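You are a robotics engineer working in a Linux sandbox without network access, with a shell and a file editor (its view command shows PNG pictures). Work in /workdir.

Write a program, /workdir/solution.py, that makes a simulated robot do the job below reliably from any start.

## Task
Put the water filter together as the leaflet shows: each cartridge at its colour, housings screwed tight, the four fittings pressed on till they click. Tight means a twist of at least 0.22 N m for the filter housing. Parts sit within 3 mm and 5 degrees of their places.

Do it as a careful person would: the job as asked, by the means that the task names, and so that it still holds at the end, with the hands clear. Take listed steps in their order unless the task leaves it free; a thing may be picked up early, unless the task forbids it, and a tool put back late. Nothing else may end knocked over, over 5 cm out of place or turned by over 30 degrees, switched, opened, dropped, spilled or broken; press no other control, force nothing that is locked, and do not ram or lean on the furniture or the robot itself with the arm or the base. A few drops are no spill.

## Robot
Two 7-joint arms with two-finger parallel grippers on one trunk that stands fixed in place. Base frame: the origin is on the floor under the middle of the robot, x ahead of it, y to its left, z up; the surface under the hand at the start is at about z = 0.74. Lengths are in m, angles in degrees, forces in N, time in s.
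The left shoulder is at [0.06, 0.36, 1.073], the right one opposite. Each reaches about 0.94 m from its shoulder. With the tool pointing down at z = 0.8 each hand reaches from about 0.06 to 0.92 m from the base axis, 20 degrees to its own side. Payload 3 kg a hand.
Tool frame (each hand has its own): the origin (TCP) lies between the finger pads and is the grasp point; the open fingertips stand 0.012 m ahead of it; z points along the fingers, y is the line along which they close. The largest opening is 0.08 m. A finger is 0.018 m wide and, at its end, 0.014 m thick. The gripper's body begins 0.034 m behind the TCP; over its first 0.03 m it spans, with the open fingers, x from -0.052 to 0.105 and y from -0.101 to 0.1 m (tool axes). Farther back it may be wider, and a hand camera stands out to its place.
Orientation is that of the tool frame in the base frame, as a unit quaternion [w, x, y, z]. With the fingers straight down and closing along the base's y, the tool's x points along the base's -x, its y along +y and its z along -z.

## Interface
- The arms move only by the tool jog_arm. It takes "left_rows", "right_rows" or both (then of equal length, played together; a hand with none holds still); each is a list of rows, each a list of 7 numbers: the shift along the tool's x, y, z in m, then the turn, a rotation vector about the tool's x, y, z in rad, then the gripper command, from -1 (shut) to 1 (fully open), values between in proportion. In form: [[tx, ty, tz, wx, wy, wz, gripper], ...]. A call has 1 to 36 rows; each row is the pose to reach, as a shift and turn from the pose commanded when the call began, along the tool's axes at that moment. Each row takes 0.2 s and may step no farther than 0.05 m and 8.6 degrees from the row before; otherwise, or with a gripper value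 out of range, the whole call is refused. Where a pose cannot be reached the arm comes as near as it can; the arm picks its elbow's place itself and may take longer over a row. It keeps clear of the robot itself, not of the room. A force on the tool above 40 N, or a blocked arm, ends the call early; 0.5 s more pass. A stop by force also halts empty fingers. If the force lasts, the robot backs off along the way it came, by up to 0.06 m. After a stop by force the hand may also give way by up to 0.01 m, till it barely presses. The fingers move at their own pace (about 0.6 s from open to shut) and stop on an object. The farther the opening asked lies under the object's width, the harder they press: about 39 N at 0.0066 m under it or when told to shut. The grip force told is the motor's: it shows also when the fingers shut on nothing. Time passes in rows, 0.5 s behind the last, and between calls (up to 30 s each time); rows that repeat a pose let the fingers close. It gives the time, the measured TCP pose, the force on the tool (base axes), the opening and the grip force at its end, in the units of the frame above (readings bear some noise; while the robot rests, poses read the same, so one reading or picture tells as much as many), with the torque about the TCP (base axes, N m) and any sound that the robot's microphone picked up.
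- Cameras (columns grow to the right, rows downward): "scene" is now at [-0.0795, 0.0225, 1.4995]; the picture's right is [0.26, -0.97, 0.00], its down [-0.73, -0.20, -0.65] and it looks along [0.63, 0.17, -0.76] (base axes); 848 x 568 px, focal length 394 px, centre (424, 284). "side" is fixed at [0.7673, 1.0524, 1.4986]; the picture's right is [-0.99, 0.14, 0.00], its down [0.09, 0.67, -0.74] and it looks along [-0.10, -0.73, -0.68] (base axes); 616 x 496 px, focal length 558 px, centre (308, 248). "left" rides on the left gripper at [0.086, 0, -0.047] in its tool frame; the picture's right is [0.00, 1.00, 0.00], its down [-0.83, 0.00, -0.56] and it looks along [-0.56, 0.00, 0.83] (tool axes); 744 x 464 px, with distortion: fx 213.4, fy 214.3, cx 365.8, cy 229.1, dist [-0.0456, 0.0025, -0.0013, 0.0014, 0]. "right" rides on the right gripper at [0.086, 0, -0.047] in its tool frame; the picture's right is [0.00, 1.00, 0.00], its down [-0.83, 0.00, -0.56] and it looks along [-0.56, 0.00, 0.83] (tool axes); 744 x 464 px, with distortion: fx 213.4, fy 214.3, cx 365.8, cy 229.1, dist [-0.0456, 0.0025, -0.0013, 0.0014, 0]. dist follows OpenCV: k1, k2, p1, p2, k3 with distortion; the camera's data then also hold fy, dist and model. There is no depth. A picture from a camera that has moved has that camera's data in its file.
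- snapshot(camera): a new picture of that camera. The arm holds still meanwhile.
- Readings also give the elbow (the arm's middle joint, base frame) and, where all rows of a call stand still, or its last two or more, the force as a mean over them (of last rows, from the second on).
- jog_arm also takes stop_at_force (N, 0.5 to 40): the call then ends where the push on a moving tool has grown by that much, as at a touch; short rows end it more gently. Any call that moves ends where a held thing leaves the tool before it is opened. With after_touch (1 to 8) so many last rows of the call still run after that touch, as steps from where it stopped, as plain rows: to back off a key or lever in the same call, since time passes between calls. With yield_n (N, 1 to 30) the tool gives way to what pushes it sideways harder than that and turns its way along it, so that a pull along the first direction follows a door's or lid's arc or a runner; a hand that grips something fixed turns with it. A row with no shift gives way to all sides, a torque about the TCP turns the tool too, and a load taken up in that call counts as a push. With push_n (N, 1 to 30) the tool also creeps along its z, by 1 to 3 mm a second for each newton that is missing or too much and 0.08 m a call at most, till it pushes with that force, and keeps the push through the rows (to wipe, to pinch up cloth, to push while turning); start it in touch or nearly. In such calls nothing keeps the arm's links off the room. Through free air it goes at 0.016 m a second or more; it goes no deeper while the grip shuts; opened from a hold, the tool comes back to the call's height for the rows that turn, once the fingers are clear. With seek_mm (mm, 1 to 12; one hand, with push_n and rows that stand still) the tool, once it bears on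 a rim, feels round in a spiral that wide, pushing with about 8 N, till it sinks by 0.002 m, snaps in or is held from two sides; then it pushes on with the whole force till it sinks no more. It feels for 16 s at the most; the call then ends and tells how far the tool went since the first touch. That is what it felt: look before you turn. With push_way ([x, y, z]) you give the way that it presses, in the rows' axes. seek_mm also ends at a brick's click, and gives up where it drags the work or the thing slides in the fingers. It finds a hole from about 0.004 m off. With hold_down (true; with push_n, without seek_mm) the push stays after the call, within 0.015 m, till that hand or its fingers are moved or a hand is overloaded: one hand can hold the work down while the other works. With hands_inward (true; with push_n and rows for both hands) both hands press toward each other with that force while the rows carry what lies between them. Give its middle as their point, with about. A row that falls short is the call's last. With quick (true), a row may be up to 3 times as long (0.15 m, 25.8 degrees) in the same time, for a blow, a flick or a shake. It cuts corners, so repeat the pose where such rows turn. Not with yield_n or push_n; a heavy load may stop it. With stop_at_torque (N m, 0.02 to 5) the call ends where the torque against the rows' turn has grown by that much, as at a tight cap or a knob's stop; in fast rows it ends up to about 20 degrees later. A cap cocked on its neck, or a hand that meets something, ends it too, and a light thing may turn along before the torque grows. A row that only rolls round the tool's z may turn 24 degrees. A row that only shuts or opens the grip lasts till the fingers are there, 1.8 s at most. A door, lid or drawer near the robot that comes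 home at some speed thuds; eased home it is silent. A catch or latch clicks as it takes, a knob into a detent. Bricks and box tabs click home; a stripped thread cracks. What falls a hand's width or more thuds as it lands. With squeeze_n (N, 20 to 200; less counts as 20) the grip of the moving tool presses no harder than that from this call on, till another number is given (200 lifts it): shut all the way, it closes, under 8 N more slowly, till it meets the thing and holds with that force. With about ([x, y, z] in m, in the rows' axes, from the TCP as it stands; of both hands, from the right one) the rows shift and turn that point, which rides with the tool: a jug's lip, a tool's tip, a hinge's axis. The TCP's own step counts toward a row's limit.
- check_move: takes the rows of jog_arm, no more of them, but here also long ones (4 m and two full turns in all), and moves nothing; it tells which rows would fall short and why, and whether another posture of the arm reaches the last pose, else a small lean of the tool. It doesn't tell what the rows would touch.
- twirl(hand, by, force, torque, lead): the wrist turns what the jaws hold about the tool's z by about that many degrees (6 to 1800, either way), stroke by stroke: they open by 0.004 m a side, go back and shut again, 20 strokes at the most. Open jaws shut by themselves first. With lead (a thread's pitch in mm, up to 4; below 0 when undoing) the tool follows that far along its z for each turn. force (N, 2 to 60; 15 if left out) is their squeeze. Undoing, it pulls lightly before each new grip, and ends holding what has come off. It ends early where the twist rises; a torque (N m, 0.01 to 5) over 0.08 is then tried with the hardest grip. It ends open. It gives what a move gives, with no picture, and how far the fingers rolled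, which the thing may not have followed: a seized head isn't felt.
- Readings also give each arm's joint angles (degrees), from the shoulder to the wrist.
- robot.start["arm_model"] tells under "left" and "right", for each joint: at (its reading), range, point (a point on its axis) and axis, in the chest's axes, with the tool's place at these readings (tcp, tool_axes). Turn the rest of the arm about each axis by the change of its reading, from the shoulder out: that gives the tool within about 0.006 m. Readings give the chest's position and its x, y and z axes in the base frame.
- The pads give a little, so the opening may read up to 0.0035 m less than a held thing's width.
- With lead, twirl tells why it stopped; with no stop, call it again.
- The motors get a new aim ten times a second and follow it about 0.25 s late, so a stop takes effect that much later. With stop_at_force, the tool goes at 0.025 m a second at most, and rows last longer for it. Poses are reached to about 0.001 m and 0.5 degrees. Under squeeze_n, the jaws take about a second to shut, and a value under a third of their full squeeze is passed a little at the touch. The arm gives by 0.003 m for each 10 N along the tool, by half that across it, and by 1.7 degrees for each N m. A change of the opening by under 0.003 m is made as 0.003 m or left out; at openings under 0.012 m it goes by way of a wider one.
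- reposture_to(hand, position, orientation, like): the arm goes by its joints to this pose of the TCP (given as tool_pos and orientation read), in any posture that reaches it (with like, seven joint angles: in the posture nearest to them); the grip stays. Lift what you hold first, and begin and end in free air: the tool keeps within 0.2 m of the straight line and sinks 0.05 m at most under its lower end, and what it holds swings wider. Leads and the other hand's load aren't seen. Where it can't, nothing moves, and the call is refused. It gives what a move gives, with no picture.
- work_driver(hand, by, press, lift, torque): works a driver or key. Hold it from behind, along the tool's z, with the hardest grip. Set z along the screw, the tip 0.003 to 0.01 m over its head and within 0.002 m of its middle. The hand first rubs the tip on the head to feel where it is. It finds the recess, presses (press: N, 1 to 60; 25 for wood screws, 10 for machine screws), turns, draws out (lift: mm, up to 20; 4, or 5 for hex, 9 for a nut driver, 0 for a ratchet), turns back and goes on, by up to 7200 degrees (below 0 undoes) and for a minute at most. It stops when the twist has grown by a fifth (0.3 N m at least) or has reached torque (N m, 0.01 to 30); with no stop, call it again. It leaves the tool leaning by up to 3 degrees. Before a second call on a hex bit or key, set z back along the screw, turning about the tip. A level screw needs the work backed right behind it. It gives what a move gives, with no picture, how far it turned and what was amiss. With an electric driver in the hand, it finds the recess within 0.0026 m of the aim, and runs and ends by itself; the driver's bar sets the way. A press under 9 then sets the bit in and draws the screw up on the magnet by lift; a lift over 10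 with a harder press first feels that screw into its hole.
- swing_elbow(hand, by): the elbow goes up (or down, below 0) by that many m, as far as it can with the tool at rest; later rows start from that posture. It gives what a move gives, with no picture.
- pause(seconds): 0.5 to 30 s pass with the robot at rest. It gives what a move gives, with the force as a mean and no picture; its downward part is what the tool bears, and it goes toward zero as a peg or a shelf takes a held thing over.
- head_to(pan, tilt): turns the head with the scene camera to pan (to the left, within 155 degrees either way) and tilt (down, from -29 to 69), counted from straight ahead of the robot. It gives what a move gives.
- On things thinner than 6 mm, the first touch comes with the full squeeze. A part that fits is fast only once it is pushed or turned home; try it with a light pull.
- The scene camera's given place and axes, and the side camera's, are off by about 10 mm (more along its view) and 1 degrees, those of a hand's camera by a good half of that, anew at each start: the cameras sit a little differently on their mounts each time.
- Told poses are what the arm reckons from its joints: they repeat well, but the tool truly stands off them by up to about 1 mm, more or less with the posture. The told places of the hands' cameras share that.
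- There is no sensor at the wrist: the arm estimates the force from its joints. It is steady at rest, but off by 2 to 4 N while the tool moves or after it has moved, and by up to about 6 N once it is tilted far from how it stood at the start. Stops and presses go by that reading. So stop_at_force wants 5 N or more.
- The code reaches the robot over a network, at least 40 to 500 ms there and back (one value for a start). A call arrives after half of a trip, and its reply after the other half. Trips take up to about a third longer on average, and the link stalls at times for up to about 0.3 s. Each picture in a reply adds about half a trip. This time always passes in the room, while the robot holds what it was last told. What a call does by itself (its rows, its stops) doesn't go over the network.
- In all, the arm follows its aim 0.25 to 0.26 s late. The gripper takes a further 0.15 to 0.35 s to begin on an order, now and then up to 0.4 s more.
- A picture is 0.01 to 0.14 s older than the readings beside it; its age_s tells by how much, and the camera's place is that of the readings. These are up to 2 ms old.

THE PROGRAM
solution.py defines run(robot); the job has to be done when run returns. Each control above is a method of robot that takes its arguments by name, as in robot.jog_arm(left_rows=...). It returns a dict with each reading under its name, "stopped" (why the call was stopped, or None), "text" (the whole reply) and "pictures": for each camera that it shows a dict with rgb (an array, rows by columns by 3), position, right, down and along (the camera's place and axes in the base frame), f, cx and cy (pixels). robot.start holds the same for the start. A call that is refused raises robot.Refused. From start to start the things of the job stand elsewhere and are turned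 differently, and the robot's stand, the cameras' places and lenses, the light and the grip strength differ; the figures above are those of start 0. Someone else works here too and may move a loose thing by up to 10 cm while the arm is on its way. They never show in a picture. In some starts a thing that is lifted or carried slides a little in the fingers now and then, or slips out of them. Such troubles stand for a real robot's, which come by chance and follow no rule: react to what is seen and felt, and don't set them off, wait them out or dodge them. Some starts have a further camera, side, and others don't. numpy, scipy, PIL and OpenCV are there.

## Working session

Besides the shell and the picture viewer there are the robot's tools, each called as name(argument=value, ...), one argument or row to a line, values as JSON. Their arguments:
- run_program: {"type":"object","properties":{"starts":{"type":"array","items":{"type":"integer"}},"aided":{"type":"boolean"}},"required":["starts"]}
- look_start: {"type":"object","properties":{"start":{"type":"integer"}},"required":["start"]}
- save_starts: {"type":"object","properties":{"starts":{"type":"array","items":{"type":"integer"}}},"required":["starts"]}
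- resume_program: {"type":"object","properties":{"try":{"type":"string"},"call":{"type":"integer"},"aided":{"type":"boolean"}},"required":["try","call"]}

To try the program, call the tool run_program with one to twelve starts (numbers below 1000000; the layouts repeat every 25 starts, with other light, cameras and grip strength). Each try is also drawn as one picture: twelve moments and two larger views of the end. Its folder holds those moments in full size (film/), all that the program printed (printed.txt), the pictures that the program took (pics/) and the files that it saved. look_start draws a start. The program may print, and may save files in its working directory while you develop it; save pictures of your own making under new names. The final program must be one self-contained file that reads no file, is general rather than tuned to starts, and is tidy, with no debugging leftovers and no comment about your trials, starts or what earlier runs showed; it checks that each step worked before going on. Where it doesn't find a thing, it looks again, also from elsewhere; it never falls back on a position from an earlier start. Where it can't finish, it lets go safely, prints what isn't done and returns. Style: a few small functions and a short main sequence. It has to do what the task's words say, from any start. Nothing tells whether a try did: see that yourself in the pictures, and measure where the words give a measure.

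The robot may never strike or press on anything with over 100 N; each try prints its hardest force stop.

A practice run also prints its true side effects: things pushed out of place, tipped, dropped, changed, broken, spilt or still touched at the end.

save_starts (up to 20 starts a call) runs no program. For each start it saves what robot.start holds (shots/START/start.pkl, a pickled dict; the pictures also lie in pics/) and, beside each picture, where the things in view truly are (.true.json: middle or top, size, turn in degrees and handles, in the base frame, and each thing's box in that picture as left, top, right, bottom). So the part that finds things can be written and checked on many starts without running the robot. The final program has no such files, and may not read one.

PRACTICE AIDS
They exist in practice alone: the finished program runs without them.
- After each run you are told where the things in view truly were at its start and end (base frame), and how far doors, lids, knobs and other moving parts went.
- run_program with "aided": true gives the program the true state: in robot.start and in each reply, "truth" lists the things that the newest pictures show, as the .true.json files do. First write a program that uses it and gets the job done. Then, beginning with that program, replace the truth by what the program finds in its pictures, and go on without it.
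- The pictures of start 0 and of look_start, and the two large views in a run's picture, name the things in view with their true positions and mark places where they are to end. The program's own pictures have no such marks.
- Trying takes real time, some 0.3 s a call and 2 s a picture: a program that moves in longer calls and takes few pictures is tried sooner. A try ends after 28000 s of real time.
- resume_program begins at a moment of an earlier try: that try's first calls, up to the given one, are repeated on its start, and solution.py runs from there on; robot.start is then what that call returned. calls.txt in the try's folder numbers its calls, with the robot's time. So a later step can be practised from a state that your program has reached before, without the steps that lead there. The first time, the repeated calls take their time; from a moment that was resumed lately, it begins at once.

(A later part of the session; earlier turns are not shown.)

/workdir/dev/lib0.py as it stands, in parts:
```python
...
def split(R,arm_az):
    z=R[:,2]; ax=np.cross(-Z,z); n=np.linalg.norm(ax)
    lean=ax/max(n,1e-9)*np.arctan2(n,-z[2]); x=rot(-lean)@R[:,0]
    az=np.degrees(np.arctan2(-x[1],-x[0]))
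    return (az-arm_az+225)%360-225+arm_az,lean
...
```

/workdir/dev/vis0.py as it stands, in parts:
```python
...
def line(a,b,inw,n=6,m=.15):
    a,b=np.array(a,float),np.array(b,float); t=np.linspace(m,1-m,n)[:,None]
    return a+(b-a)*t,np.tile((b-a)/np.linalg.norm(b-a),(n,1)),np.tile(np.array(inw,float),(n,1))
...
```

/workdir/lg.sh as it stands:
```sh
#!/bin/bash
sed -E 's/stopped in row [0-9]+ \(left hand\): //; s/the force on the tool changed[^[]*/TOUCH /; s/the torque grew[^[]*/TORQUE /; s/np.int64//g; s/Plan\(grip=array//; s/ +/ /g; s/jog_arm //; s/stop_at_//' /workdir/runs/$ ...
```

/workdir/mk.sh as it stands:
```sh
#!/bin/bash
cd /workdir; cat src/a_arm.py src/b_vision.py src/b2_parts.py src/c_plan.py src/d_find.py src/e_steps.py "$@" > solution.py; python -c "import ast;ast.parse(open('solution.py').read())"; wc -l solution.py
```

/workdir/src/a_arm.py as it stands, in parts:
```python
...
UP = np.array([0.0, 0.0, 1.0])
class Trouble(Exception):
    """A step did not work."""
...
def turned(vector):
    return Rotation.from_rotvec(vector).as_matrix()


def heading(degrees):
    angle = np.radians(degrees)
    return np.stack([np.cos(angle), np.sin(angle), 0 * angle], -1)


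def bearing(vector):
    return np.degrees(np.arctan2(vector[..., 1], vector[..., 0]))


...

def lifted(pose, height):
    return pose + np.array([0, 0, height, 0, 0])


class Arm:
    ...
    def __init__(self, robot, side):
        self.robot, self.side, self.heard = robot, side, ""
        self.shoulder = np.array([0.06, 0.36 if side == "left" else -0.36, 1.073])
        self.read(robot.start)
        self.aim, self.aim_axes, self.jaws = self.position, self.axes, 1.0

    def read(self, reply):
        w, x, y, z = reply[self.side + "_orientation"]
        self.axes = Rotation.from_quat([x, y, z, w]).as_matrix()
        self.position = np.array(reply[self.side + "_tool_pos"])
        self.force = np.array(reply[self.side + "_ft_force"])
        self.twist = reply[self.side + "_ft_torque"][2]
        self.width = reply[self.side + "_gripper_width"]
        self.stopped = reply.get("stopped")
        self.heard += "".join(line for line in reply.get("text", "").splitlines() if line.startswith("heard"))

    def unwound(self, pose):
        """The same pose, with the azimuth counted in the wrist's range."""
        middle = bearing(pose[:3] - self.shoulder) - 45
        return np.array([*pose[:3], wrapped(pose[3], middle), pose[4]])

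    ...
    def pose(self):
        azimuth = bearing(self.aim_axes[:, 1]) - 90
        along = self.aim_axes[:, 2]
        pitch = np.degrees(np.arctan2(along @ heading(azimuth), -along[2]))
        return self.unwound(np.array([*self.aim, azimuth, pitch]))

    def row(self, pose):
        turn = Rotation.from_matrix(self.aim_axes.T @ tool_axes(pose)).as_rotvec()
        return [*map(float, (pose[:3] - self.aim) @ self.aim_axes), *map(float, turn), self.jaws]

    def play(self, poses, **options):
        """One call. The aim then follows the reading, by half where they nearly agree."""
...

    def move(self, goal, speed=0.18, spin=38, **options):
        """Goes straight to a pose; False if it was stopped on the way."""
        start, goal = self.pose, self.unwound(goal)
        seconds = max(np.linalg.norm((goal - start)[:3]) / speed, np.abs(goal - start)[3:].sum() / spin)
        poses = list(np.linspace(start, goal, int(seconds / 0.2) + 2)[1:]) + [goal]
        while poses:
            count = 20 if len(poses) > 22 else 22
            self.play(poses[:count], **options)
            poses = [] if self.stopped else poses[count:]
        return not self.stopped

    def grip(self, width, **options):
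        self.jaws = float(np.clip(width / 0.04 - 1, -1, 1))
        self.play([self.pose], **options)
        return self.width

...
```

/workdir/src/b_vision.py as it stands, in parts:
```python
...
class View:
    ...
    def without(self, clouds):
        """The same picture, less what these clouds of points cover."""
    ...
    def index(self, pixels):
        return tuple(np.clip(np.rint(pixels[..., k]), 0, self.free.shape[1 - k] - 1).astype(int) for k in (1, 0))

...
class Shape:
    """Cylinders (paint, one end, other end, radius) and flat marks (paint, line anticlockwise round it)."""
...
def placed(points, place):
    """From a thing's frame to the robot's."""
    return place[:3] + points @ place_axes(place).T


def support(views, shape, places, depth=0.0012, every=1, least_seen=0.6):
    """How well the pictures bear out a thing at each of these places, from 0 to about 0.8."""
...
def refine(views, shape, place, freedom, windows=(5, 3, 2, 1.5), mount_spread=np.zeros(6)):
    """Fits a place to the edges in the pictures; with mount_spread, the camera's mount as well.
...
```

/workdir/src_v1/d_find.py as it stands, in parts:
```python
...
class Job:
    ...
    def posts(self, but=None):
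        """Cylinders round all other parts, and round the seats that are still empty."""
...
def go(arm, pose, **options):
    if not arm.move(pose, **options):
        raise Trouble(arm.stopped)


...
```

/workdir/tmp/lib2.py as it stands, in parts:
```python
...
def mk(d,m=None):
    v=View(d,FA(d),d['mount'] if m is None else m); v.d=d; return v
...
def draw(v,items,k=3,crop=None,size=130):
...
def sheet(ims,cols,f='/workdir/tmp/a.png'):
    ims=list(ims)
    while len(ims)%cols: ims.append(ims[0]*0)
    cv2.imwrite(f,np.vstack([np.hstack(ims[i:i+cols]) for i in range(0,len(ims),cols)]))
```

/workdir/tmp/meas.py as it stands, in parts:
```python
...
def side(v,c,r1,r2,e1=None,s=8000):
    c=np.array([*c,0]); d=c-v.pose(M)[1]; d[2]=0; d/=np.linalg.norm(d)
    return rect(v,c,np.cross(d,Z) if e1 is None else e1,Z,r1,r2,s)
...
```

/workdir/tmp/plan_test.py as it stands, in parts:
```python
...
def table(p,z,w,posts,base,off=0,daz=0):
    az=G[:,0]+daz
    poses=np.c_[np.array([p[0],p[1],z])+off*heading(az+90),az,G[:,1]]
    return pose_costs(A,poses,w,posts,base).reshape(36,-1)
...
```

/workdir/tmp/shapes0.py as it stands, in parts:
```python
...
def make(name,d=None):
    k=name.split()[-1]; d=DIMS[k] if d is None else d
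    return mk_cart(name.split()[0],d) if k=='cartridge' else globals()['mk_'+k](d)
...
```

```bash
cd /workdir; ./lg.sh 025_start21 140 | head -230 | grep -v "sight \|load " | head -130; ls runs/025_start21; tail -3 runs/025_start21/calls.txt
```

```text
 11 24 calibrated [ 0.0011 -0.0023 -0.0121 -0.0024 0.0087 -0.0002] [ 0.6858 0.2708 0.774 40.4531 0. 0. ] err [-0.2 0.2 0. ] yaw 0.5 tilt 0 [
 17 35 ===== seal [0.088, 0, 0.002, 0]
 17 35 plan [0. 0. 0. 0.0261 0.0103 0.0046] -80 None -50
 26 53 taken 0.0046 [-0. -0.0261 0.0122]
 27 55 {} the held thing left the tool; the commanded pose ['heard: thud'] [0.4823 0.2907 0.8725] [-2.2, 1.2, -0.9] 0.0
 27 55 TROUBLE the held thing left the tool; the commanded pose is now the measured one
 29 57 {} ['heard: thud'] [0.4822 0.2905 0.8726] [-2.3, 0.2, 0.4] 0.012
 31 59 MOVED housing seal [1.299, -0.516, 0.028] -54.0 90 from [0.595, 0.419, 0.054]
 31 59 ===== seal [-0.088, 0, 0.002, 0]
 31 59 plan [0. 0. 0. 0.0261 0.0103 0.0046] -20 None -60
 33 62 MOVED housing seal [1.324, -0.55, 0.028] -54.0 90 from [1.299, -0.516, 0.028]
 37 69 {'force': 8} TOUCH [] [0.5284 0.3607 0.7703] [-2.4, -1.7, 1.0] 0.012
 39 73 taken 0.0046 [-0.0002 -0.0261 0.0121]
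 42 77 base True [ 0.6862 0.2709 0.774 40.2364] sup 0.52 err [0.2 0.3 0. ] yaw 0.2 tilt 0
 44 79 base True [ 0.6859 0.2712 0.774 40.5221] sup 0.56 err [-0.1 0.6 0. ] yaw 0.5 tilt 0
 50 88 base True [ 0.686 0.2716 0.774 40.5586] sup 0.59 err [-0. 0.9 0. ] yaw 0.6 tilt 0
 53 94 {'force': 22} TOUCH [] [0.6191 0.2149 0.8044] [0.1, -0.1, 0.7] 0.0492
 53 94 press 22 left 14.1 [ 0.1 -0.1 0.7]
 62 110 {'force': 22} TOUCH [] [0.6195 0.2146 0.7908] [-2.4, -2.5, 3.6] 0.0492
 62 110 press 22 left 0.5 [-2.4 -2.5 3.6]
 63 111 ===== seal [0.0, 0, 0.002, 0]
 63 111 plan [0. 0. 0. 0.0261 0.0103 0.0046] -40 None -50
 66 116 MOVED housing seal [0.62, 0.214, 0.776] 178.0 0 from [0.62, 0.215, 0.79]
 72 126 taken 0.0044 [ 0.0006 -0.0261 0.0119]
 75 130 base True [ 0.6864 0.2708 0.774 40.5318] sup 0.53 err [0.4 0.2 0. ] yaw 0.5 tilt 0
 77 132 base True [ 0.6865 0.2709 0.774 40.5431] sup 0.51 err [0.4 0.3 0. ] yaw 0.5 tilt 0
 83 141 base True [ 0.6864 0.2713 0.774 40.5383] sup 0.49 err [0.4 0.7 0. ] yaw 0.5 tilt 0
 86 148 {'force': 22} TOUCH [] [0.6864 0.2714 0.8059] [-4.1, 0.8, 7.5] 0.0502
 86 148 press 22 left 15.6 [-4.1 0.8 7.5]
 95 164 {'force': 22} TOUCH [] [0.687 0.2715 0.7929] [-1.9, 0.4, 2.0] 0.05
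 95 164 press 22 left 2.6 [-1.9 0.4 2. ]
 104 181 {'force': 22} TOUCH [] [0.6868 0.2712 0.8025] [-2.6, 1.9, 6.1] 0.0496
 104 181 press 22 left 12.2 [-2.6 1.9 6.1]
 113 196 {'force': 22} TOUCH [] [0.6859 0.2709 0.8003] [-1.3, -1.4, -3.2] 0.05
 113 196 press 22 left 10.0 [-1.3 -1.4 -3.2]
 114 198 TROUBLE it does not go down the collar
 118 201 ===== yellow cartridge [0.088, 0, 0, 0]
 118 201 plan [0. 0. 0. 0. 0.08 0.0376] -30 None -50
 127 217 taken 0.038 [-0.0001 0. 0.0803]
 131 222 base True [ 0.6871 0.2725 0.774 40.6262] sup 0.57 err [ 0.1 -0.1 0. ] yaw 0.6 tilt 0
 133 225 base True [ 0.6874 0.2723 0.774 40.6393] sup 0.54 err [ 0.3 -0.3 0. ] yaw 0.6 tilt 0
 135 231 {'force': 32} TOUCH [] [0.7556 0.3298 0.8544] [-1.9, -0.2, 4.3] 0.038
 135 231 press 32 left 0.1 [-1.9 -0.2 4.3]
 137 234 ===== black cartridge [0.0, 0, 0, 0]
 137 234 plan [ 0. 20. 0. 0. 0.08 0.0376] 0 None -30
 140 239 MOVED sediment cartridge [0.755, 0.33, 0.819] -139.0 0 from [0.754, 0.329, 0.847]
 146 250 taken 0.0378 [0.0273 0. 0.0748]
 150 257 base True [ 0.6872 0.2722 0.774 40.5989] sup 0.51 err [ 0.2 -0.4 0. ] yaw 0.6 tilt 0
 152 259 base True [ 0.6871 0.2724 0.774 40.6123] sup 0.50 err [ 0.1 -0.2 0. ] yaw 0.6 tilt 0
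 154 265 {'force': 32} TOUCH [] [0.6887 0.272 0.8537] [-6.0, 0.8, 3.1] 0.0378
 154 265 press 32 left 0.1 [-6. 0.8 3.1]
 156 269 ===== green cartridge [-0.088, 0, 0, 0]
 156 269 plan [ 0. 40. 0. 0. 0.08 0.0376] 10 None -40
 159 275 MOVED carbon cartridge [0.688, 0.272, 0.819] -171.0 0 from [0.687, 0.272, 0.847]
 165 286 taken 0.0374 [0.051 0. 0.0611]
 169 293 base True [ 0.6874 0.2723 0.774 40.6009] sup 0.44 err [ 0.3 -0.3 0. ] yaw 0.6 tilt 0
 171 295 base True [ 0.6874 0.2725 0.774 40.6509] sup 0.40 err [ 0.4 -0.1 0. ] yaw 0.7 tilt 0
 173 301 {'force': 32} TOUCH [] [0.6214 0.2148 0.8539] [-1.0, 0.7, 0.1] 0.0374
 173 301 press 32 left 0.3 [-1. 0.7 0.1]
 175 304 ===== housing [0.088, 0, 0.004, 0]
 175 304 plan [0. 0. 0. 0. 0.088 0.0543] -70 None -50
 178 309 MOVED mineral cartridge [0.621, 0.215, 0.819] -165.0 0 from [0.62, 0.215, 0.846]
 184 320 taken 0.0541 [0.0001 0. 0.0876]
 187 325 base True [ 0.6866 0.2724 0.774 40.5859] sup 0.49 err [-0.4 -0.2 0. ] yaw 0.6 tilt 0
 189 328 base True [ 0.6867 0.2725 0.774 40.574 ] sup 0.48 err [-0.3 -0.1 0. ] yaw 0.6 tilt 0
 192 336 {'force': 8} TOUCH [] [0.7536 0.3301 0.8764] [-0.4, -1.2, 2.0] 0.054
 192 336 press 8 left 10.8 [-0.4 -1.2 2. ]
 225 416 {'push_n': 10, 'torque': 0.5} TORQUE [] [0.7541 0.3285 0.8692] [-0.3, -2.7, 0.6] 0.0543
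 229 423 {'push_n': 10, 'torque': 0.5} TORQUE [] [0.754 0.33 0.8697] [0.0, -0.5, 1.2] 0.0541
 231 426 turned 905.617433900379
 231 426 ===== housing [-0.088, 0, 0.004, 0]
 231 426 plan [0. 0. 0. 0. 0.088 0.0543] -30 None -60
 234 431 MOVED filter housing [0.754, 0.33, 0.833] 80.0 0 from [0.753, 0.33, 0.931]
 240 442 taken 0.0545 [0.0003 0. 0.0877]
 241 444 {} the held thing left the tool; the commanded pose [] [0.4351 0.0468 0.9723] [0.6, -0.9, -1.6] 0.0431
 241 444 TROUBLE the held thing left the tool; the commanded pose is now the measured one
 243 446 {} ['heard: thud'] [0.4351 0.0466 0.9724] [0.5, -0.7, -1.3] 0.0549
 245 447 MOVED filter housing [0.215, -0.535, 0.028] 164.0 91 from [0.271, -0.353, 0.137]
 245 447 ===== housing [0.0, 0, 0.004, 0]
 245 447 plan [0. 0. 0. 0. 0.088 0.0543] -30 None -100
 253 460 taken 0.0543 [0.0002 0. 0.0885]
 256 466 base True [ 0.6862 0.2731 0.774 40.5807] sup 0.51 err [-0.8 0.5 0. ] yaw -0.4 tilt 0
 258 468 base True [ 0.6866 0.2727 0.774 40.5972] sup 0.47 err [-0.5 0.1 0. ] yaw -0.4 tilt 0
 261 476 {'force': 8} TOUCH [] [0.6856 0.2723 0.8811] [-3.2, 1.7, 1.7] 0.0543
 261 476 press 8 left 14.6 [-3.2 1.7 1.7]
 264 480 {'force': 8} TOUCH [] [0.6853 0.2717 0.8811] [-2.0, -0.9, 1.3] 0.0543
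 264 480 press 8 left 14.6 [-2. -0.9 1.3]
 267 485 {'force': 8} TOUCH [] [0.6865 0.2713 0.8814] [-1.0, -0.2, 1.3] 0.0543
 267 485 press 8 left 14.9 [-1. -0.2 1.3]
 270 489 {'force': 8} TOUCH [] [0.6872 0.2719 0.8816] [-1.9, 0.0, 2.1] 0.0543
 270 489 press 8 left 15.1 [-1.9 0. 2.1]
 273 494 {'force': 8} TOUCH [] [0.686 0.2724 0.8814] [-1.7, -1.2, 1.3] 0.0543
 273 494 press 8 left 14.9 [-1.7 -1.2 1.3]
 276 498 {'force': 8} TOUCH [] [0.686 0.2735 0.8814] [-1.5, -1.9, 0.9] 0.0543
 276 498 press 8 left 14.9 [-1.5 -1.9 0.9]
 279 502 {'force': 8} TOUCH [] [0.6852 0.2723 0.8809] [-1.7, 0.1, -0.3] 0.0543
 279 502 press 8 left 14.4 [-1.7 0.1 -0.3]
 282 507 {'force': 8} TOUCH [] [0.6851 0.2723 0.881 ] [1.1, 0.6, 0.8] 0.0543
 282 507 press 8 left 14.5 [1.1 0.6 0.8]
 285 511 {'force': 8} TOUCH [] [0.6857 0.2703 0.883 ] [-1.3, -0.4, -0.1] 0.0543
 285 511 press 8 left 16.5 [-1.3 -0.4 -0.1]
 288 516 {'force': 8} TOUCH [] [0.6873 0.2714 0.8825] [-0.2, 0.6, -0.7] 0.0543
 288 516 press 8 left 16.0 [-0.2 0.6 -0.7]
 291 520 {'force': 8} TOUCH [] [0.6875 0.2727 0.8819] [-3.0, 0.0, 1.2] 0.0543
 291 520 press 8 left 15.4 [-3. 0. 1.2]
 294 524 {'force': 8} TOUCH [] [0.6861 0.2742 0.8812] [-0.9, -1.4, 1.3] 0.0543
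 294 524 press 8 left 14.7 [-0.9 -1.4 1.3]
 297 529 {'force': 8} TOUCH [] [0.6848 0.2735 0.8812] [-0.3, 0.9, -0.1] 0.0543
 297 529 press 8 left 14.7 [-0.3 0.9 -0.1]
 300 533 {'force': 8} TOUCH [] [0.6858 0.2716 0.8812] [-0.3, 0.0, 0.0] 0.0543
 300 533 press 8 left 14.7 [-0.3 0. 0. ]
 303 538 {'force': 8} TOUCH [] [0.6875 0.2714 0.8816] [1.0, -1.3, 1.1] 0.0543
 303 538 press 8 left 15.1 [ 1. -1.3 1.1]
 306 542 {'force': 8} TOUCH [] [0.6887 0.2729 0.8823] [-1.9, -0.7, 2.6] 0.0543
 306 542 press 8 left 15.8 [-1.9 -0.7 2.6]
 309 546 {'force': 8} TOUCH [] [0.6873 0.2742 0.8815] [-2.2, 0.2, 1.0] 0.0543
 309 546 press 8 left 15.0 [-2.2 0.2 1. ]
 312 551 {'force': 8} TOUCH [] [0.6852 0.2738 0.881 ] [0.2, -0.1, 1.7] 0.0543
 312 551 press 8 left 14.5 [ 0.2 -0.1 1.7]
 315 556 {'force': 8} TOUCH [] [0.6844 0.2732 0.881 ] [-0.4, 0.8, 0.6] 0.0543
 315 556 press 8 left 14.5 [-0.4 0.8 0.6]
 318 560 {'force': 8} TOUCH [] [0.6844 0.2725 0.8808] [-0.6, -0.2, -0.1] 0.0543
 318 560 press 8 left 14.3 [-0.6 -0.2 -0.1]
 321 565 {'force': 8} TOUCH [] [0.6846 0.2711 0.8814] [-0.8, 0.6, 2.5] 0.0543
 321 565 press 8 left 14.9 [-0.8 0.6 2.5]
 324 569 {'force': 8} TOUCH [] [0.6861 0.2702 0.8815] [-1.6, -0.7, 0.8] 0.0543
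 324 569 press 8 left 15.0 [-1.6 -0.7 0.8]
 327 573 {'force': 8} TOUCH [] [0.6871 0.2701 0.8825] [-0.2, -0.2, 1.6] 0.0543
 327 573 press 8 left 16.0 [-0.2 -0.2 1.6]
 330 578 {'force': 8} TOUCH [] [0.6888 0.2705 0.8821] [-0.1, 0.3, 0.9] 0.0543
calls.txt
film
film.png
log.txt
pics
printed.txt
solution.py
views.pkl
502 893.8 s jog_arm
503 895.1 s jog_arm
504 897.7 s jog_arm
```

```bash
cd /workdir; cat > tmp/t2.py <<'E'
exec(open('/workdir/tmp/lib2.py').read())
S=pickle.load(open('/workdir/tmp/samples.pkl','rb'))
ims=[]
for k in ['stopper','knob','elbow','spout']:
    L=[s for s in S if s['held'] and s['part']==k]
    print(k,len(L),[ (s['run'][4:],s['n']) for s in L])
    for s in [L[i] for i in np.linspace(0,len(L)-1,4).astype(int)]:
        v=mk(s); ims.append(draw(v,[(make(k),s['p'])],k=3 if k!='spout' else 2,crop=placed(np.array([0,0,.015 if k!='spout' else .06]),s['p']),size=90 if k!='spout' else 135))
sheet(ims,4)
E
python tmp/t2.py
```

```text
stopper 10 [('start3', 364), ('start3', 366), ('start0', 327), ('start0', 329), ('start4', 343), ('start4', 345), ('start14', 428), ('start14', 430), ('start21', 369), ('start21', 371)]
knob 25 [('start3', 403), ('start3', 405), ('start0', 354), ('start0', 357), ('start0', 360), ('start0', 362), ('start0', 365), ('start0', 368), ('start0', 370), ('start0', 373), ('start0', 376), ('start0', 378), ('start0', 381), ('start0', 384), ('start0', 386), ('start0', 389), ('start0', 390), ('start4', 398), ('start4', 402), ('start4', 404), ('start14', 516), ('start14', 518), ('start14', 527), ('start21', 460), ('start21', 462)]
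elbow 24 [('start4', 366), ('start4', 368), ('start14', 452), ('start14', 454), ('start14', 472), ('start14', 475), ('start14', 478), ('start14', 481), ('start14', 484), ('start14', 487), ('start14', 490), ('start14', 493), ('start14', 496), ('start14', 499), ('start14', 500), ('start21', 393), ('start21', 395), ('start21', 416), ('start21', 419), ('start21', 422), ('start21', 425), ('start21', 428), ('start21', 431), ('start21', 434)]
spout 9 [('start3', 432), ('start3', 434), ('start0', 405), ('start0', 407), ('start0', 430), ('start0', 432), ('start14', 544), ('start21', 495), ('start21', 497)]
```

View /workdir/tmp/a.png

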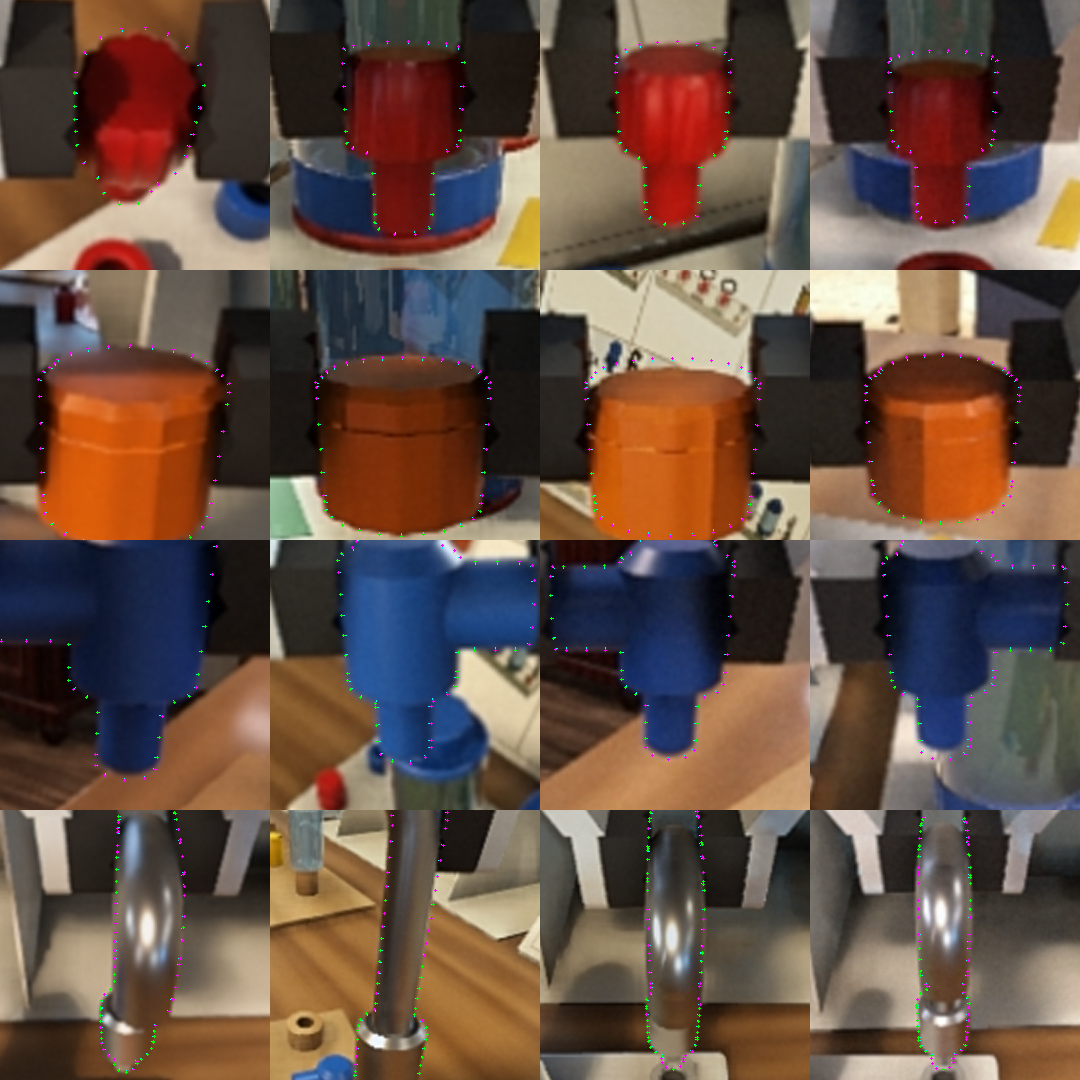

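```bash
cd /workdir; cat > tmp/hand.py <<'E'
exec(open('/workdir/tmp/lib2.py').read())
S=pickle.load(open('/workdir/tmp/samples.pkl','rb'))
rng=np.random.default_rng(0)
def slid(place,tcp,side,slides):
    "slides: ahead, side, up, pitch"
    slides=np.atleast_2d(slides); turn=slides[:,3:]*side
    origin=np.einsum('nij,nj->ni',turned(np.radians(turn)),place[:3]-tcp+slides[:,:3]@[np.cross(side,UP),side,UP])
    return np.c_[tcp+origin,np.full(len(slides),place[3]),place[4:]+turn[:,:2]]
SP=np.array([.002,.0007,.006,8])
def fit(v,sh,p,tcp,side):
    G=np.array(list(itertools.product([-.003,0,.003],[0],np.arange(-.024,.0061,.002),range(-30,31,5))))
    P=slid(p,tcp,side,G); sc=support([v],sh,P,.002,1,LS)-.004*((G/SP)**2).sum(1); starts=[p,*P[np.argsort(-sc)[:2]]]
    out=np.array([refine([v],sh,q,slid(q,tcp,side,np.diag(SP*[.5,1,.5,.5]))-q,(5,3,2,1.5)) for q in starts])
    sc=support([v],sh,out,least_seen=LS); sc[0]+=.03; return out[sc.argmax()],sc.max()
LS=float(os.environ.get('LS',.4))
for k in sys.argv[1:]:
  for mask in (0,1):
    R=[]
    for s in [s for s in S if s['held'] and s['part'].split()[-1]==k][:14]:
        v=mk(s); sh=make(s['part']); tcp,axes=s['tool']; p=s['p']; side=axes[:,1]
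        if mask: v=v.without(v.fingers)
        row=[support([v],sh,p,least_seen=LS)[0]]
        for wide in (0,1):
            g=slid(p,tcp,side,[0,0,rng.uniform(0,.008),rng.uniform(-12,12)])[0] if wide else p
            q,sc=fit(v,sh,g,tcp,side); ahead=np.cross(side,UP); e=q-p
            row+=[sc,e[:3]@ahead*1e3,e[:3]@side*1e3,e[2]*1e3,e[4:]@side[:2]]
        R.append(row)
        if os.environ.get('V'): print(s['run'],s['n'],np.round(row,2),s['t']['tilt'])
    R=np.array(R); print(k,mask,len(R),'min sup',R[:,[0,1,6]].min(0).round(2),'\n mean',R.mean(0).round(2),'\n std ',R.std(0).round(2),flush=True)
E
python tmp/hand.py stopper knob elbow spout cartridge housing
```

```text
stopper 0 10 min sup [0.17 0.55 0.52] 
 mean [  0.49   0.68   8.44  -0.15  -3.41 -11.76   0.67   7.54  -0.12  -3.45 -10.57] 
 std  [0.14 0.08 2.84 0.42 1.94 7.75 0.08 3.2  0.41 1.1  8.18]
stopper 1 10 min sup [-0.11  0.59  0.55] 
 mean [ 0.47  0.69  3.64  0.11 -2.35 -4.55  0.67  4.26  0.09 -2.44 -4.76] 
 std  [0.23 0.08 4.41 0.28 1.93 8.31 0.06 3.36 0.32 2.87 7.97]
knob 0 14 min sup [0.32 0.44 0.4 ] 
 mean [ 0.4   0.55 -0.07  0.12 -2.19  9.03  0.53 -1.35  0.11 -1.87 11.81] 
 std  [0.06 0.1  1.96 0.13 0.34 5.8  0.11 1.77 0.2  0.62 5.88]
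knob 1 14 min sup [0.4  0.47 0.41] 
 mean [ 0.46  0.56 -0.69  0.07 -1.62  9.    0.57 -0.2  -0.03 -2.21 10.15] 
 std  [ 0.05  0.07  0.96  0.23  0.68  5.41  0.09  2.88  0.2   0.82 12.93]
elbow 0 14 min sup [0.22 0.34 0.34] 
 mean [ 0.48  0.54  2.03 -0.15 -0.27 -2.28  0.53  2.89 -0.1  -0.35 -3.34] 
 std  [0.11 0.07 2.52 0.3  0.71 3.28 0.07 3.43 0.27 0.92 7.81]
elbow 1 14 min sup [0.16 0.32 0.33] 
 mean [ 0.43  0.51  2.68 -0.16 -0.59 -1.96  0.51  3.49 -0.14 -0.79 -3.48] 
 std  [0.13 0.07 1.85 0.21 0.69 4.11 0.08 3.27 0.31 0.8  6.83]
spout 0 9 min sup [0.23 0.29 0.28] 
 mean [ 0.28  0.33  7.03  0.27  0.88 -4.23  0.32  6.6   0.11  1.44 -3.84] 
 std  [ 0.04  0.03 14.76  0.27  7.1   8.84  0.03 12.77  0.34  6.87  8.61]
spout 1 9 min sup [0.12 0.31 0.24] 
 mean [ 0.27  0.35  5.27  0.33  0.06 -3.8   0.31 10.6   0.19  2.31 -6.41] 
 std  [ 0.07  0.03 10.25  0.31  3.11  6.46  0.04 12.65  0.47  7.17  8.22]
cartridge 0 14 min sup [0.45 0.59 0.57] 
 mean [ 0.58  0.66 -0.12  0.12 -0.21 -0.14  0.64 -0.16  0.09 -0.24  0.06] 
 std  [0.06 0.04 0.51 0.3  0.59 0.35 0.04 0.45 0.32 0.8  0.63]
cartridge 1 14 min sup [0.47 0.6  0.57] 
 mean [ 0.6   0.68 -0.13  0.11 -0.23 -0.19  0.66  5.85  0.13  2.66 -4.43] 
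 std  [ 0.07  0.05  0.53  0.33  0.77  0.42  0.05 11.99  0.32  5.07  8.71]
housing 0 14 min sup [0.34 0.39 0.37] 
 mean [ 0.4   0.45 -0.14  0.12  0.6  -0.4   0.43 -0.12  0.11  0.58 -0.4 ] 
 std  [0.03 0.04 0.54 0.24 0.64 0.17 0.04 0.55 0.24 0.67 0.14]
housing 1 14 min sup [0.29 0.32 0.27] 
 mean [ 0.34  0.37 -0.22  0.03  0.87 -0.52  0.35  0.05 -0.1  -0.22 -0.06] 
 std  [0.04 0.04 0.51 0.19 0.54 0.2  0.05 0.76 0.18 2.06 0.92]
```

```bash
cd /workdir; grep -n "def arc" -A32 src_v1/b_vision.py; python - <<'E'
import json,glob,numpy as np,collections
np.set_printoptions(precision=3,suppress=True,linewidth=170)
R=collections.defaultdict(list)
for s in range(25):
    T={}
    for f in glob.glob(f'shots/{s}/pics/*.true.json'):
        for t in json.load(open(f))['things']: T[(t['name'],tuple(t['centre']))]=t
    b=[t for t in T.values() if t['name']=='filter base'][0]; a=np.radians(b['yaw']+180); M=np.array([[np.cos(a),np.sin(a)],[-np.sin(a),np.cos(a)]]); o=np.array(b['centre'][:2])+.004*M[0]
    R['base'].append([*o,b['yaw']+180])
    for t in T.values():
        if t is not b: R[t['name']].append([*(M@(t['centre'][:2]-o)),(t['yaw']-b['yaw']+180)%360-180])
for k,v in R.items(): v=np.array(v); print(k,len(v),v.min(0),v.mean(0),v.max(0))
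E
```

```text
185:def arc(x, y, z, radius, start=0, end=360):
186-    count = int(np.clip(radius * round(abs(end - start)) / 0.17, 6, 30))
187-    return np.array([x, y, z]) + radius * heading(np.linspace(start, end, count + 1))
188-
189-
190-def rectangle(x, y, z, half_x, half_y):
191-    corners = np.array([x, y, z]) + np.array([[1, 1, 0], [-1, 1, 0], [-1, -1, 0], [1, -1, 0]]) * [half_x, half_y, 0]
192-    return [np.linspace(a, b, int(np.clip(np.linalg.norm(b - a) / 0.004, 5, 14)))[1:-1]
193-            for a, b in zip(corners, np.roll(corners, -1, 0))]
194-
195-
196-def tube(middle, radius, eye):
197-    """The two sides of a round tube."""
198-    ray, way = middle - eye, np.gradient(middle, axis=0, edge_order=2)
199-    side = np.cross(ray, way)
200-    distance = np.linalg.norm(side, axis=1, keepdims=True) / np.linalg.norm(way, axis=1, keepdims=True)
201-    side /= np.linalg.norm(side, axis=1, keepdims=True) + 1e-12
202-    toward = np.cross(side, way / np.linalg.norm(way, axis=1, keepdims=True))
203-    sine = np.minimum(radius / (distance + 1e-9), 0.9)
204-    return [(middle + radius * (sign * side * np.sqrt(1 - sine ** 2) + toward * sine))[::sign] for sign in (1, -1)]
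205-
206-
207-def barrel(x, y, low, high, radius, eye):
208-    """An upright cylinder: the far rim of its top, the near rim of its foot and its sides."""
209-    away = bearing(np.array([x, y, 0]) - eye)
210-    sides = tube(np.linspace([x, y, low], [x, y, high], int(np.clip((high - low) / 0.003, 3, 16))), radius, eye)
211-    return [arc(x, y, high, radius, away - 90, away + 90), arc(x, y, low, radius, away + 100, away + 260), *sides]
212-
213-
214-def painted(paint, lines):
215-    return [(paint, line) for line in lines]
216-
base 25 [ 0.65   0.264 37.   ] [ 0.676  0.282 43.6  ] [ 0.702  0.3   53.   ]
housing seal 75 [ -0.19    0.105 -16.   ] [-0.034  0.136  0.64 ] [ 0.117  0.168 12.   ]
sediment cartridge 25 [  0.219  -0.063 -30.   ] [ 0.246  0.037 -2.92 ] [ 0.3    0.099 26.   ]
carbon cartridge 25 [  0.253  -0.067 -32.   ] [0.348 0.042 1.24 ] [ 0.428  0.157 40.   ]
mineral cartridge 25 [  0.23   -0.072 -23.   ] [ 0.307 -0.005  9.72 ] [ 0.377  0.101 44.   ]
filter housing 75 [ -0.41   -0.073 -41.   ] [-0.292  0.045  4.32 ] [-0.196  0.175 41.   ]
spout 25 [  0.285   0.096 -14.   ] [0.349 0.179 3.   ] [ 0.403  0.236 17.   ]
tap knob 25 [  0.122   0.103 -14.   ] [0.187 0.151 3.   ] [ 0.237  0.193 17.   ]
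inlet elbow 25 [  0.227   0.097 -14.   ] [0.29  0.162 3.   ] [ 0.342  0.207 17.   ]
drain stopper 25 [  0.172   0.102 -14.   ] [0.236 0.154 3.   ] [ 0.286  0.195 17.   ]
feeder leaflet 25 [  -0.265   -0.223 -180.   ] [ -0.222  -0.198 -63.4  ] [ -0.191  -0.155 179.   ]
seal board 18 [ -0.111   0.105 -15.   ] [-0.036  0.135  0.778] [ 0.037  0.159 13.   ]
feeder flower 6 [  -0.403   -0.395 -179.   ] [ -0.316  -0.353 -59.333] [ -0.158  -0.307 178.   ]
```

```bash
cd /workdir; python - <<'E'
import json,glob,numpy as np,collections
np.set_printoptions(precision=3,suppress=True,linewidth=170)
R=[]
for s in range(25):
    T={}
    for f in glob.glob(f'shots/{s}/pics/*.true.json'):
        for t in json.load(open(f))['things']: T[(t['name'],tuple(t['centre']))]=t
    T=list(T.values()); g=lambda *k:np.array([t['centre'][:2] for t in T if any(x in t['name'] for x in k)])
    b=[t for t in T if t['name']=='filter base'][0]; be=lambda v:np.degrees(np.arctan2(v[1],v[0]))
    P=g('housing','cartridge','spout','knob','elbow','stopper'); u=np.linalg.svd(P-P.mean(0))[2][0]; u*=np.sign(u[0])
    n=np.array([-1,1])/2**.5; a=np.array([1,1])/2**.5
    R.append([b['yaw']+180,be(u),be(g('cartridge').mean(0)-g('filter housing').mean(0)),be(g('spout')[0]-g('knob')[0]),g('filter base')[0]@n,P.mean(0)@n,(g('filter housing')@n).min(),(g('cartridge')@n).min(),g('filter base')[0]@a])
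R=np.array(R); print(R.mean(0),R.std(0),R.min(0),R.max(0),sep='\n')
e=(R[:,0]+R[:,1]+R[:,3])/3; print(e.mean(),e.std(),e.min(),e.max())
e=(R[:,0]+2*R[:,1])/3; print(e.mean(),e.std(),e.min(),e.max())
E
```

```text
[43.6   47.403 41.563 53.218 -0.278 -0.183 -0.306 -0.308  0.673]
[3.655 2.654 2.68  6.136 0.012 0.009 0.013 0.018 0.013]
[37.    43.284 37.221 42.553 -0.298 -0.199 -0.33  -0.341  0.651]
[53.    53.203 47.825 65.442 -0.256 -0.16  -0.283 -0.273  0.693]
48.073548086446806 2.470473344816324 42.52309567864459 52.02583726171079
46.13500167800417 1.983073263254279 42.52243047719177 49.506656486839994
```

```bash
cd /workdir; python - <<'E'
s=open('src/a_arm.py').read()
s=s.replace('''def lifted(pose, height):''','''def pose_of(position, axes):
    azimuth = bearing(axes[..., 1]) - 90
    pitch = np.degrees(np.arctan2((axes[..., 2] * heading(azimuth)).sum(-1), -axes[..., 2, 2]))
    return np.concatenate([position, np.stack([azimuth, pitch], -1)], -1)


def lifted(pose, height):''')
a=s.index('        azimuth = bearing(self.aim_axes[:, 1]) - 90'); b=s.index('    def row(')
s=s[:a]+'        return self.unwound(pose_of(self.aim, self.aim_axes))\n\n'+s[b:]
a=s.index('    def move('); b=s.index('        while poses:')
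s=s[:a]+'''    def move(self, *goals, speed=0.18, spin=38, **options):
        """Goes through poses in straight lines; False if it was stopped on the way."""
        way = np.array([self.pose, *map(self.unwound, goals)])
        steps = np.abs(np.diff(way, axis=0))
        times = np.cumsum([0, *np.maximum(np.linalg.norm(steps[:, :3], axis=1) / speed, steps[:, 3:].sum(1) / spin)])
        ticks = np.linspace(0, times[-1], int(times[-1] / 0.2) + 2)[1:]
        poses = [*np.transpose([np.interp(ticks, times, column) for column in way.T]), way[-1]]
'''+s[b:]
a=s.index('    def grip('); 
s=s[:a]+'''    def go(self, *goals, **options):
        if not self.move(*goals, **options):
            raise Trouble(self.stopped)

    def grip(self, width, **options):
        self.jaws = float(np.clip(width / 0.04 - 1, -1, 1))
        self.play([self.pose], **options)
        return self.width


def box_points(*spans):
    """Points on the faces of a box, at most 12 mm apart."""
    grid = np.array(list(itertools.product(*[np.linspace(a, b, int(abs(b - a) / 0.012) + 2) for a, b in spans])))
    return grid[((grid == grid.min(0)) | (grid == grid.max(0))).any(1)]


def finger_points(width):
    half = np.vstack([box_points((-0.009, 0.009), (width / 2, width / 2 + 0.014), (-0.01, 0.012)),
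                      box_points((-0.01, 0.01), (width / 2 + 0.015, width / 2 + 0.026), (-0.034, -0.02))])
    return np.vstack([half, half * [1, -1, 1]])


BODY = np.vstack([box_points((-0.021, 0.021), (-0.101, 0.101), (-0.07, -0.034)),
                  box_points((-0.03, 0.03), (-0.101, 0.101), (-0.11, -0.10)),
                  box_points((-0.052, -0.025), (-0.017, 0.017), (-0.08, -0.043)),
                  box_points((0.072, 0.107), (-0.015, 0.015), (-0.08, -0.04)),
                  box_points((0.02, 0.08), (-0.015, 0.015), (-0.07, -0.06))])

'''
s=s.replace('''        self.heard += "".join(line for line in reply.get("text", "").splitlines() if line.startswith("heard"))
''','''        for line in reply.get("text", "").splitlines():
            if line.startswith("heard") and ("snap" in line or "pop" in line):
                self.clicked = line.rfind("snap") > line.rfind("pop")
''').replace('self.robot, self.side, self.heard = robot, side, ""','self.robot, self.side, self.clicked = robot, side, False').replace('''        self.force = np.array(reply[self.side + "_ft_force"])
        self.twist = reply[self.side + "_ft_torque"][2]
''','')
open('src/a_arm.py','w').write(s)
E
cat > src/b2_parts.py <<'E'


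# ---------------------------------------------------------------- the parts

def stack(*layers, at=(0, 0)):
    return [(paint, [*at, low], [*at, high], radius) for paint, low, high, radius in layers]


def pipe(paint, line, radius):
    return [(paint, start, end, radius) for start, end in zip(line, line[1:])]


def circle(x, y, z, radius):
    return [x, y, z] + radius * heading(np.linspace(0, 360, 21))


def rectangle(paint, x, y, z, half_x, half_y):
    corners = [x, y, z] + np.array([[1, 1, 0], [-1, 1, 0], [-1, -1, 0], [1, -1, 0]]) * [half_x, half_y, 0]
    return [(paint, np.linspace(a, b, int(np.clip(np.linalg.norm(b - a) / 0.004, 5, 14)))[1:-1])
            for a, b in zip(corners, np.roll(corners, -1, 0))]


def grips(pitches, turns, point, width):
    """Ways to take an upright part: azimuth from its x axis, pitch, the TCP in its frame, its width there."""
    return [(turn, pitch, *point, width) for turn in turns for pitch in pitches]


def side_grips(turns, point, width, shy=0.008):
    """Ways to take a part that lies on its side, `shy` of its axis so that the fingertips clear the table."""
    return [grip for turn in turns for grip in grips([35, 40, 45, 50, 90], [turn], point - shy * heading(turn), width)]


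@dataclass(eq=False)
class Kind:
    name: str
    shape: Shape
    marks: list  # (paint, point) that a search starts from
    least: float  # support that counts as seen
    rest: float  # height of its frame over the table as it is laid out
    posts: list  # (x, radius, top) of upright cylinders that cover it
    grips: list = None
    play: float = 0.014  # how much wider than the part the jaws open to take it
    entry: float = 0.014  # how far above its seat it begins to engage
    keyed: bool = False  # whether its yaw matters
    grain: float = 0.002  # the step of a search

    def standing(self, z, yaws=range(0, 360, 12)):
        return [[z, yaw, 0, 0] for yaw in (yaws if self.keyed else [0])]

    def lying(self, level, step=6):
        return [[level + self.posts[0][1], yaw + turn, *90 * heading(yaw + 90)[:2]]
                for yaw in range(0, 360, step) for turn in ((90, -90) if self.keyed else [0])]

    def cloud(self, place):
        return placed(self.shape.rims[::2, :3], place)


# The base's frame: origin on its top at the middle collar, x to the inlet end, y to the labels.
COLLARS = {"green": -0.088, "yellow": 0.088, "black": 0.0}
DRAIN, INLET, TAP, OUTLET = (0.158, 0.0237), (0.158, -0.0223), (-0.162, 0.0238), (-0.162, -0.022)
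LEANS = range(-50, 56, 5)
BEND = 0.0132 * heading(np.linspace(180, 90, 4))[:, [0, 2, 1]]
ARCH = np.vstack([[0, 0, 0.0338], [0.0132, 0, 0.0876] + BEND, [0.024, 0, 0.0876] + BEND[::-1] * [-1, 1, 1],
                  [0.0372, 0, 0.0783]])

BASE = Kind("base", Shape(
    stack(("red", 0, 0.0127, 0.0101), (None, 0, 0.0128, 0.0049), at=DRAIN)
    + stack(("blue", 0, 0.0127, 0.0101), (None, 0, 0.0128, 0.0049), at=INLET),
    [("orange", circle(*TAP, 0, 0.0107)), ("black", circle(*OUTLET, 0.0128, 0.005)),
     *rectangle("white", -0.004, 0.0004, -0.0015, 0.184, 0.0477),
     *[side for paint, x in COLLARS.items() for side in rectangle(paint, x, 0.0378, 0, 0.0239, 0.0049)]]),
    [(paint, [x, 0.0378, 0]) for paint, x in COLLARS.items()], 0.17, 0.034,
    [(x, 0.05, 0) for x in np.linspace(-0.15, 0.15, 9)] + [(x, 0.027, 0.016) for x in COLLARS.values()],
    keyed=True, grain=0.003)
SEAL = Kind("seal", Shape(pipe("rubber", 0.0262 * heading(np.linspace(0, 360, 31)), 0.0023)),
            [("rubber", [0.0262, 0, 0]), ("rubber", [-0.013, 0.0227, 0])], 0.25, 0.0183, [(0, 0.0285, 0.0023)],
            grips([0], [0], (0, 0.0253, 0.0103), 0.0046), play=0.0085)
CARTRIDGES = {paint: Kind(
    paint + " cartridge", Shape(stack(("white", 0.0008, 0.008, 0.019), (paint, 0.008, 0.082, 0.0185),
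                                      ("white", 0.082, 0.0892, 0.019), ("black", 0.0007, 0.0893, 0.0042))),
    [(paint, [0, 0, 0.016]), (paint, [0, 0, 0.028])], 0.22, 0, [(0, 0.019, 0.09)],
    grips(LEANS, [0], (0, 0, 0.074), 0.0376) + grips([90], [0], (0, 0, 0.045), 0.0376), play=0.02, entry=0.016)
    for paint in COLLARS}
HOUSING = Kind("housing", Shape(stack(("blue", 0.0013, 0.0132, 0.0285), (None, 0.0132, 0.0882, 0.0271),
                                      ("blue", 0.0882, 0.0906, 0.0274), ("blue", 0.0906, 0.1071, 0.0169))),
               [("blue", [0, y, 0.103]) for y in (-0.008, 0.008)], 0.15, 0, [(0, 0.0285, 0.096), (0, 0.018, 0.108)],
               grips([0], [0], (0, 0, 0.079), 0.0543) + grips([40, 45, 50], [0], (-0.003, 0, 0.083), 0.0543)
               + grips([90], [0], (-0.003, 0, 0.06), 0.0543), play=0.02, entry=0.087, grain=0.0025)
STOPPER = Kind("stopper", Shape(stack(("red", 0.0008, 0.014, 0.0047), ("red", 0.014, 0.0264, 0.0086))),
               [("red", [0, 0, 0.02])], 0.3, 0.008, [(0, 0.0086, 0.027)],
               grips(LEANS, [0], (0, 0, 0.027), 0.0165) + side_grips([0], (0, 0, 0.026), 0.0165))
ELBOW = Kind("elbow", Shape(stack(("blue", 0.0005, 0.014, 0.0047), ("blue", 0.014, 0.0332, 0.009),
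                                  ("blue", 0.0332, 0.036, 0.0061)) + pipe("blue", [[0, 0, 0.026], [0.0195, 0, 0.026]], 0.0064)),
             [("blue", [0, 0, 0.026]), ("blue", [0.015, 0, 0.026])], 0.22, 0.008, [(0, 0.009, 0.036), (0.013, 0.007, 0.033)],
             grips(LEANS, [90, -90], (0.0055, 0, 0.031), 0.0281) + grips(LEANS, [0, 180], (0.002, 0, 0.031), 0.0175)
             + side_grips([90, -90], (0.0055, 0, 0.03), 0.0281), keyed=True)
KNOB = Kind("knob", Shape(stack(("orange", 0.0003, 0.0177, 0.0123), ("orange", 0.0177, 0.0188, 0.011))),
            [("orange", [0, 0, 0.012])], 0.3, 0.008, [(0, 0.0123, 0.019)],
            grips(range(-30, 31, 5), [0], (0, 0, 0.018), 0.024) + side_grips([0], (0, 0, 0.017), 0.024, 0.005))
SPOUT = Kind("spout", Shape(stack(("steel", 0, 0.0143, 0.0045), ("steel", 0.0143, 0.0338, 0.0095)) + pipe("steel", ARCH, 0.0053)),
             [("steel", point) for point in ARCH[[0, 1, 4, 8]]], 0.12, 0.008,
             [(x, 0.0075, 0.108) for x in (0, 0.013, 0.026, 0.039)],
             grips(LEANS, [0, 180], (0.014, 0, 0.098), 0.0101) + grips(LEANS, [90, -90], (0.0184, 0, 0.088), 0.047)
             + side_grips([90, -90], (0.0184, 0, 0.085), 0.047, 0.01), play=0.022, keyed=True)
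FITTINGS = {KNOB: 0, STOPPER: 0.05, ELBOW: 0.105, SPOUT: 0.165}  # how far along their board they stand

# The leaflet's steps: each part with its seat [x, y, z, yaw] in the base's frame.
LEAFLET = ([(SEAL, [x, 0, 0.002, 0]) for x in COLLARS.values()]
           + [(CARTRIDGES[paint], [x, 0, 0, 0]) for paint, x in COLLARS.items()]
           + [(HOUSING, [x, 0, 0.004, 0]) for x in COLLARS.values()]
           + [(STOPPER, [*DRAIN, 0, 0]), (ELBOW, [*INLET, 0, 90]), (KNOB, [*TAP, 0, 0]), (SPOUT, [*OUTLET, 0, 90])])
E
grep -h "heard" runs/025*/log.txt | sed -E 's/.*(\[.heard[^]]*\]).*/\1/' | sort | uniq -c
```

```text
      1 ['heard: pop']
     10 ['heard: snap']
      8 ['heard: thud']
```

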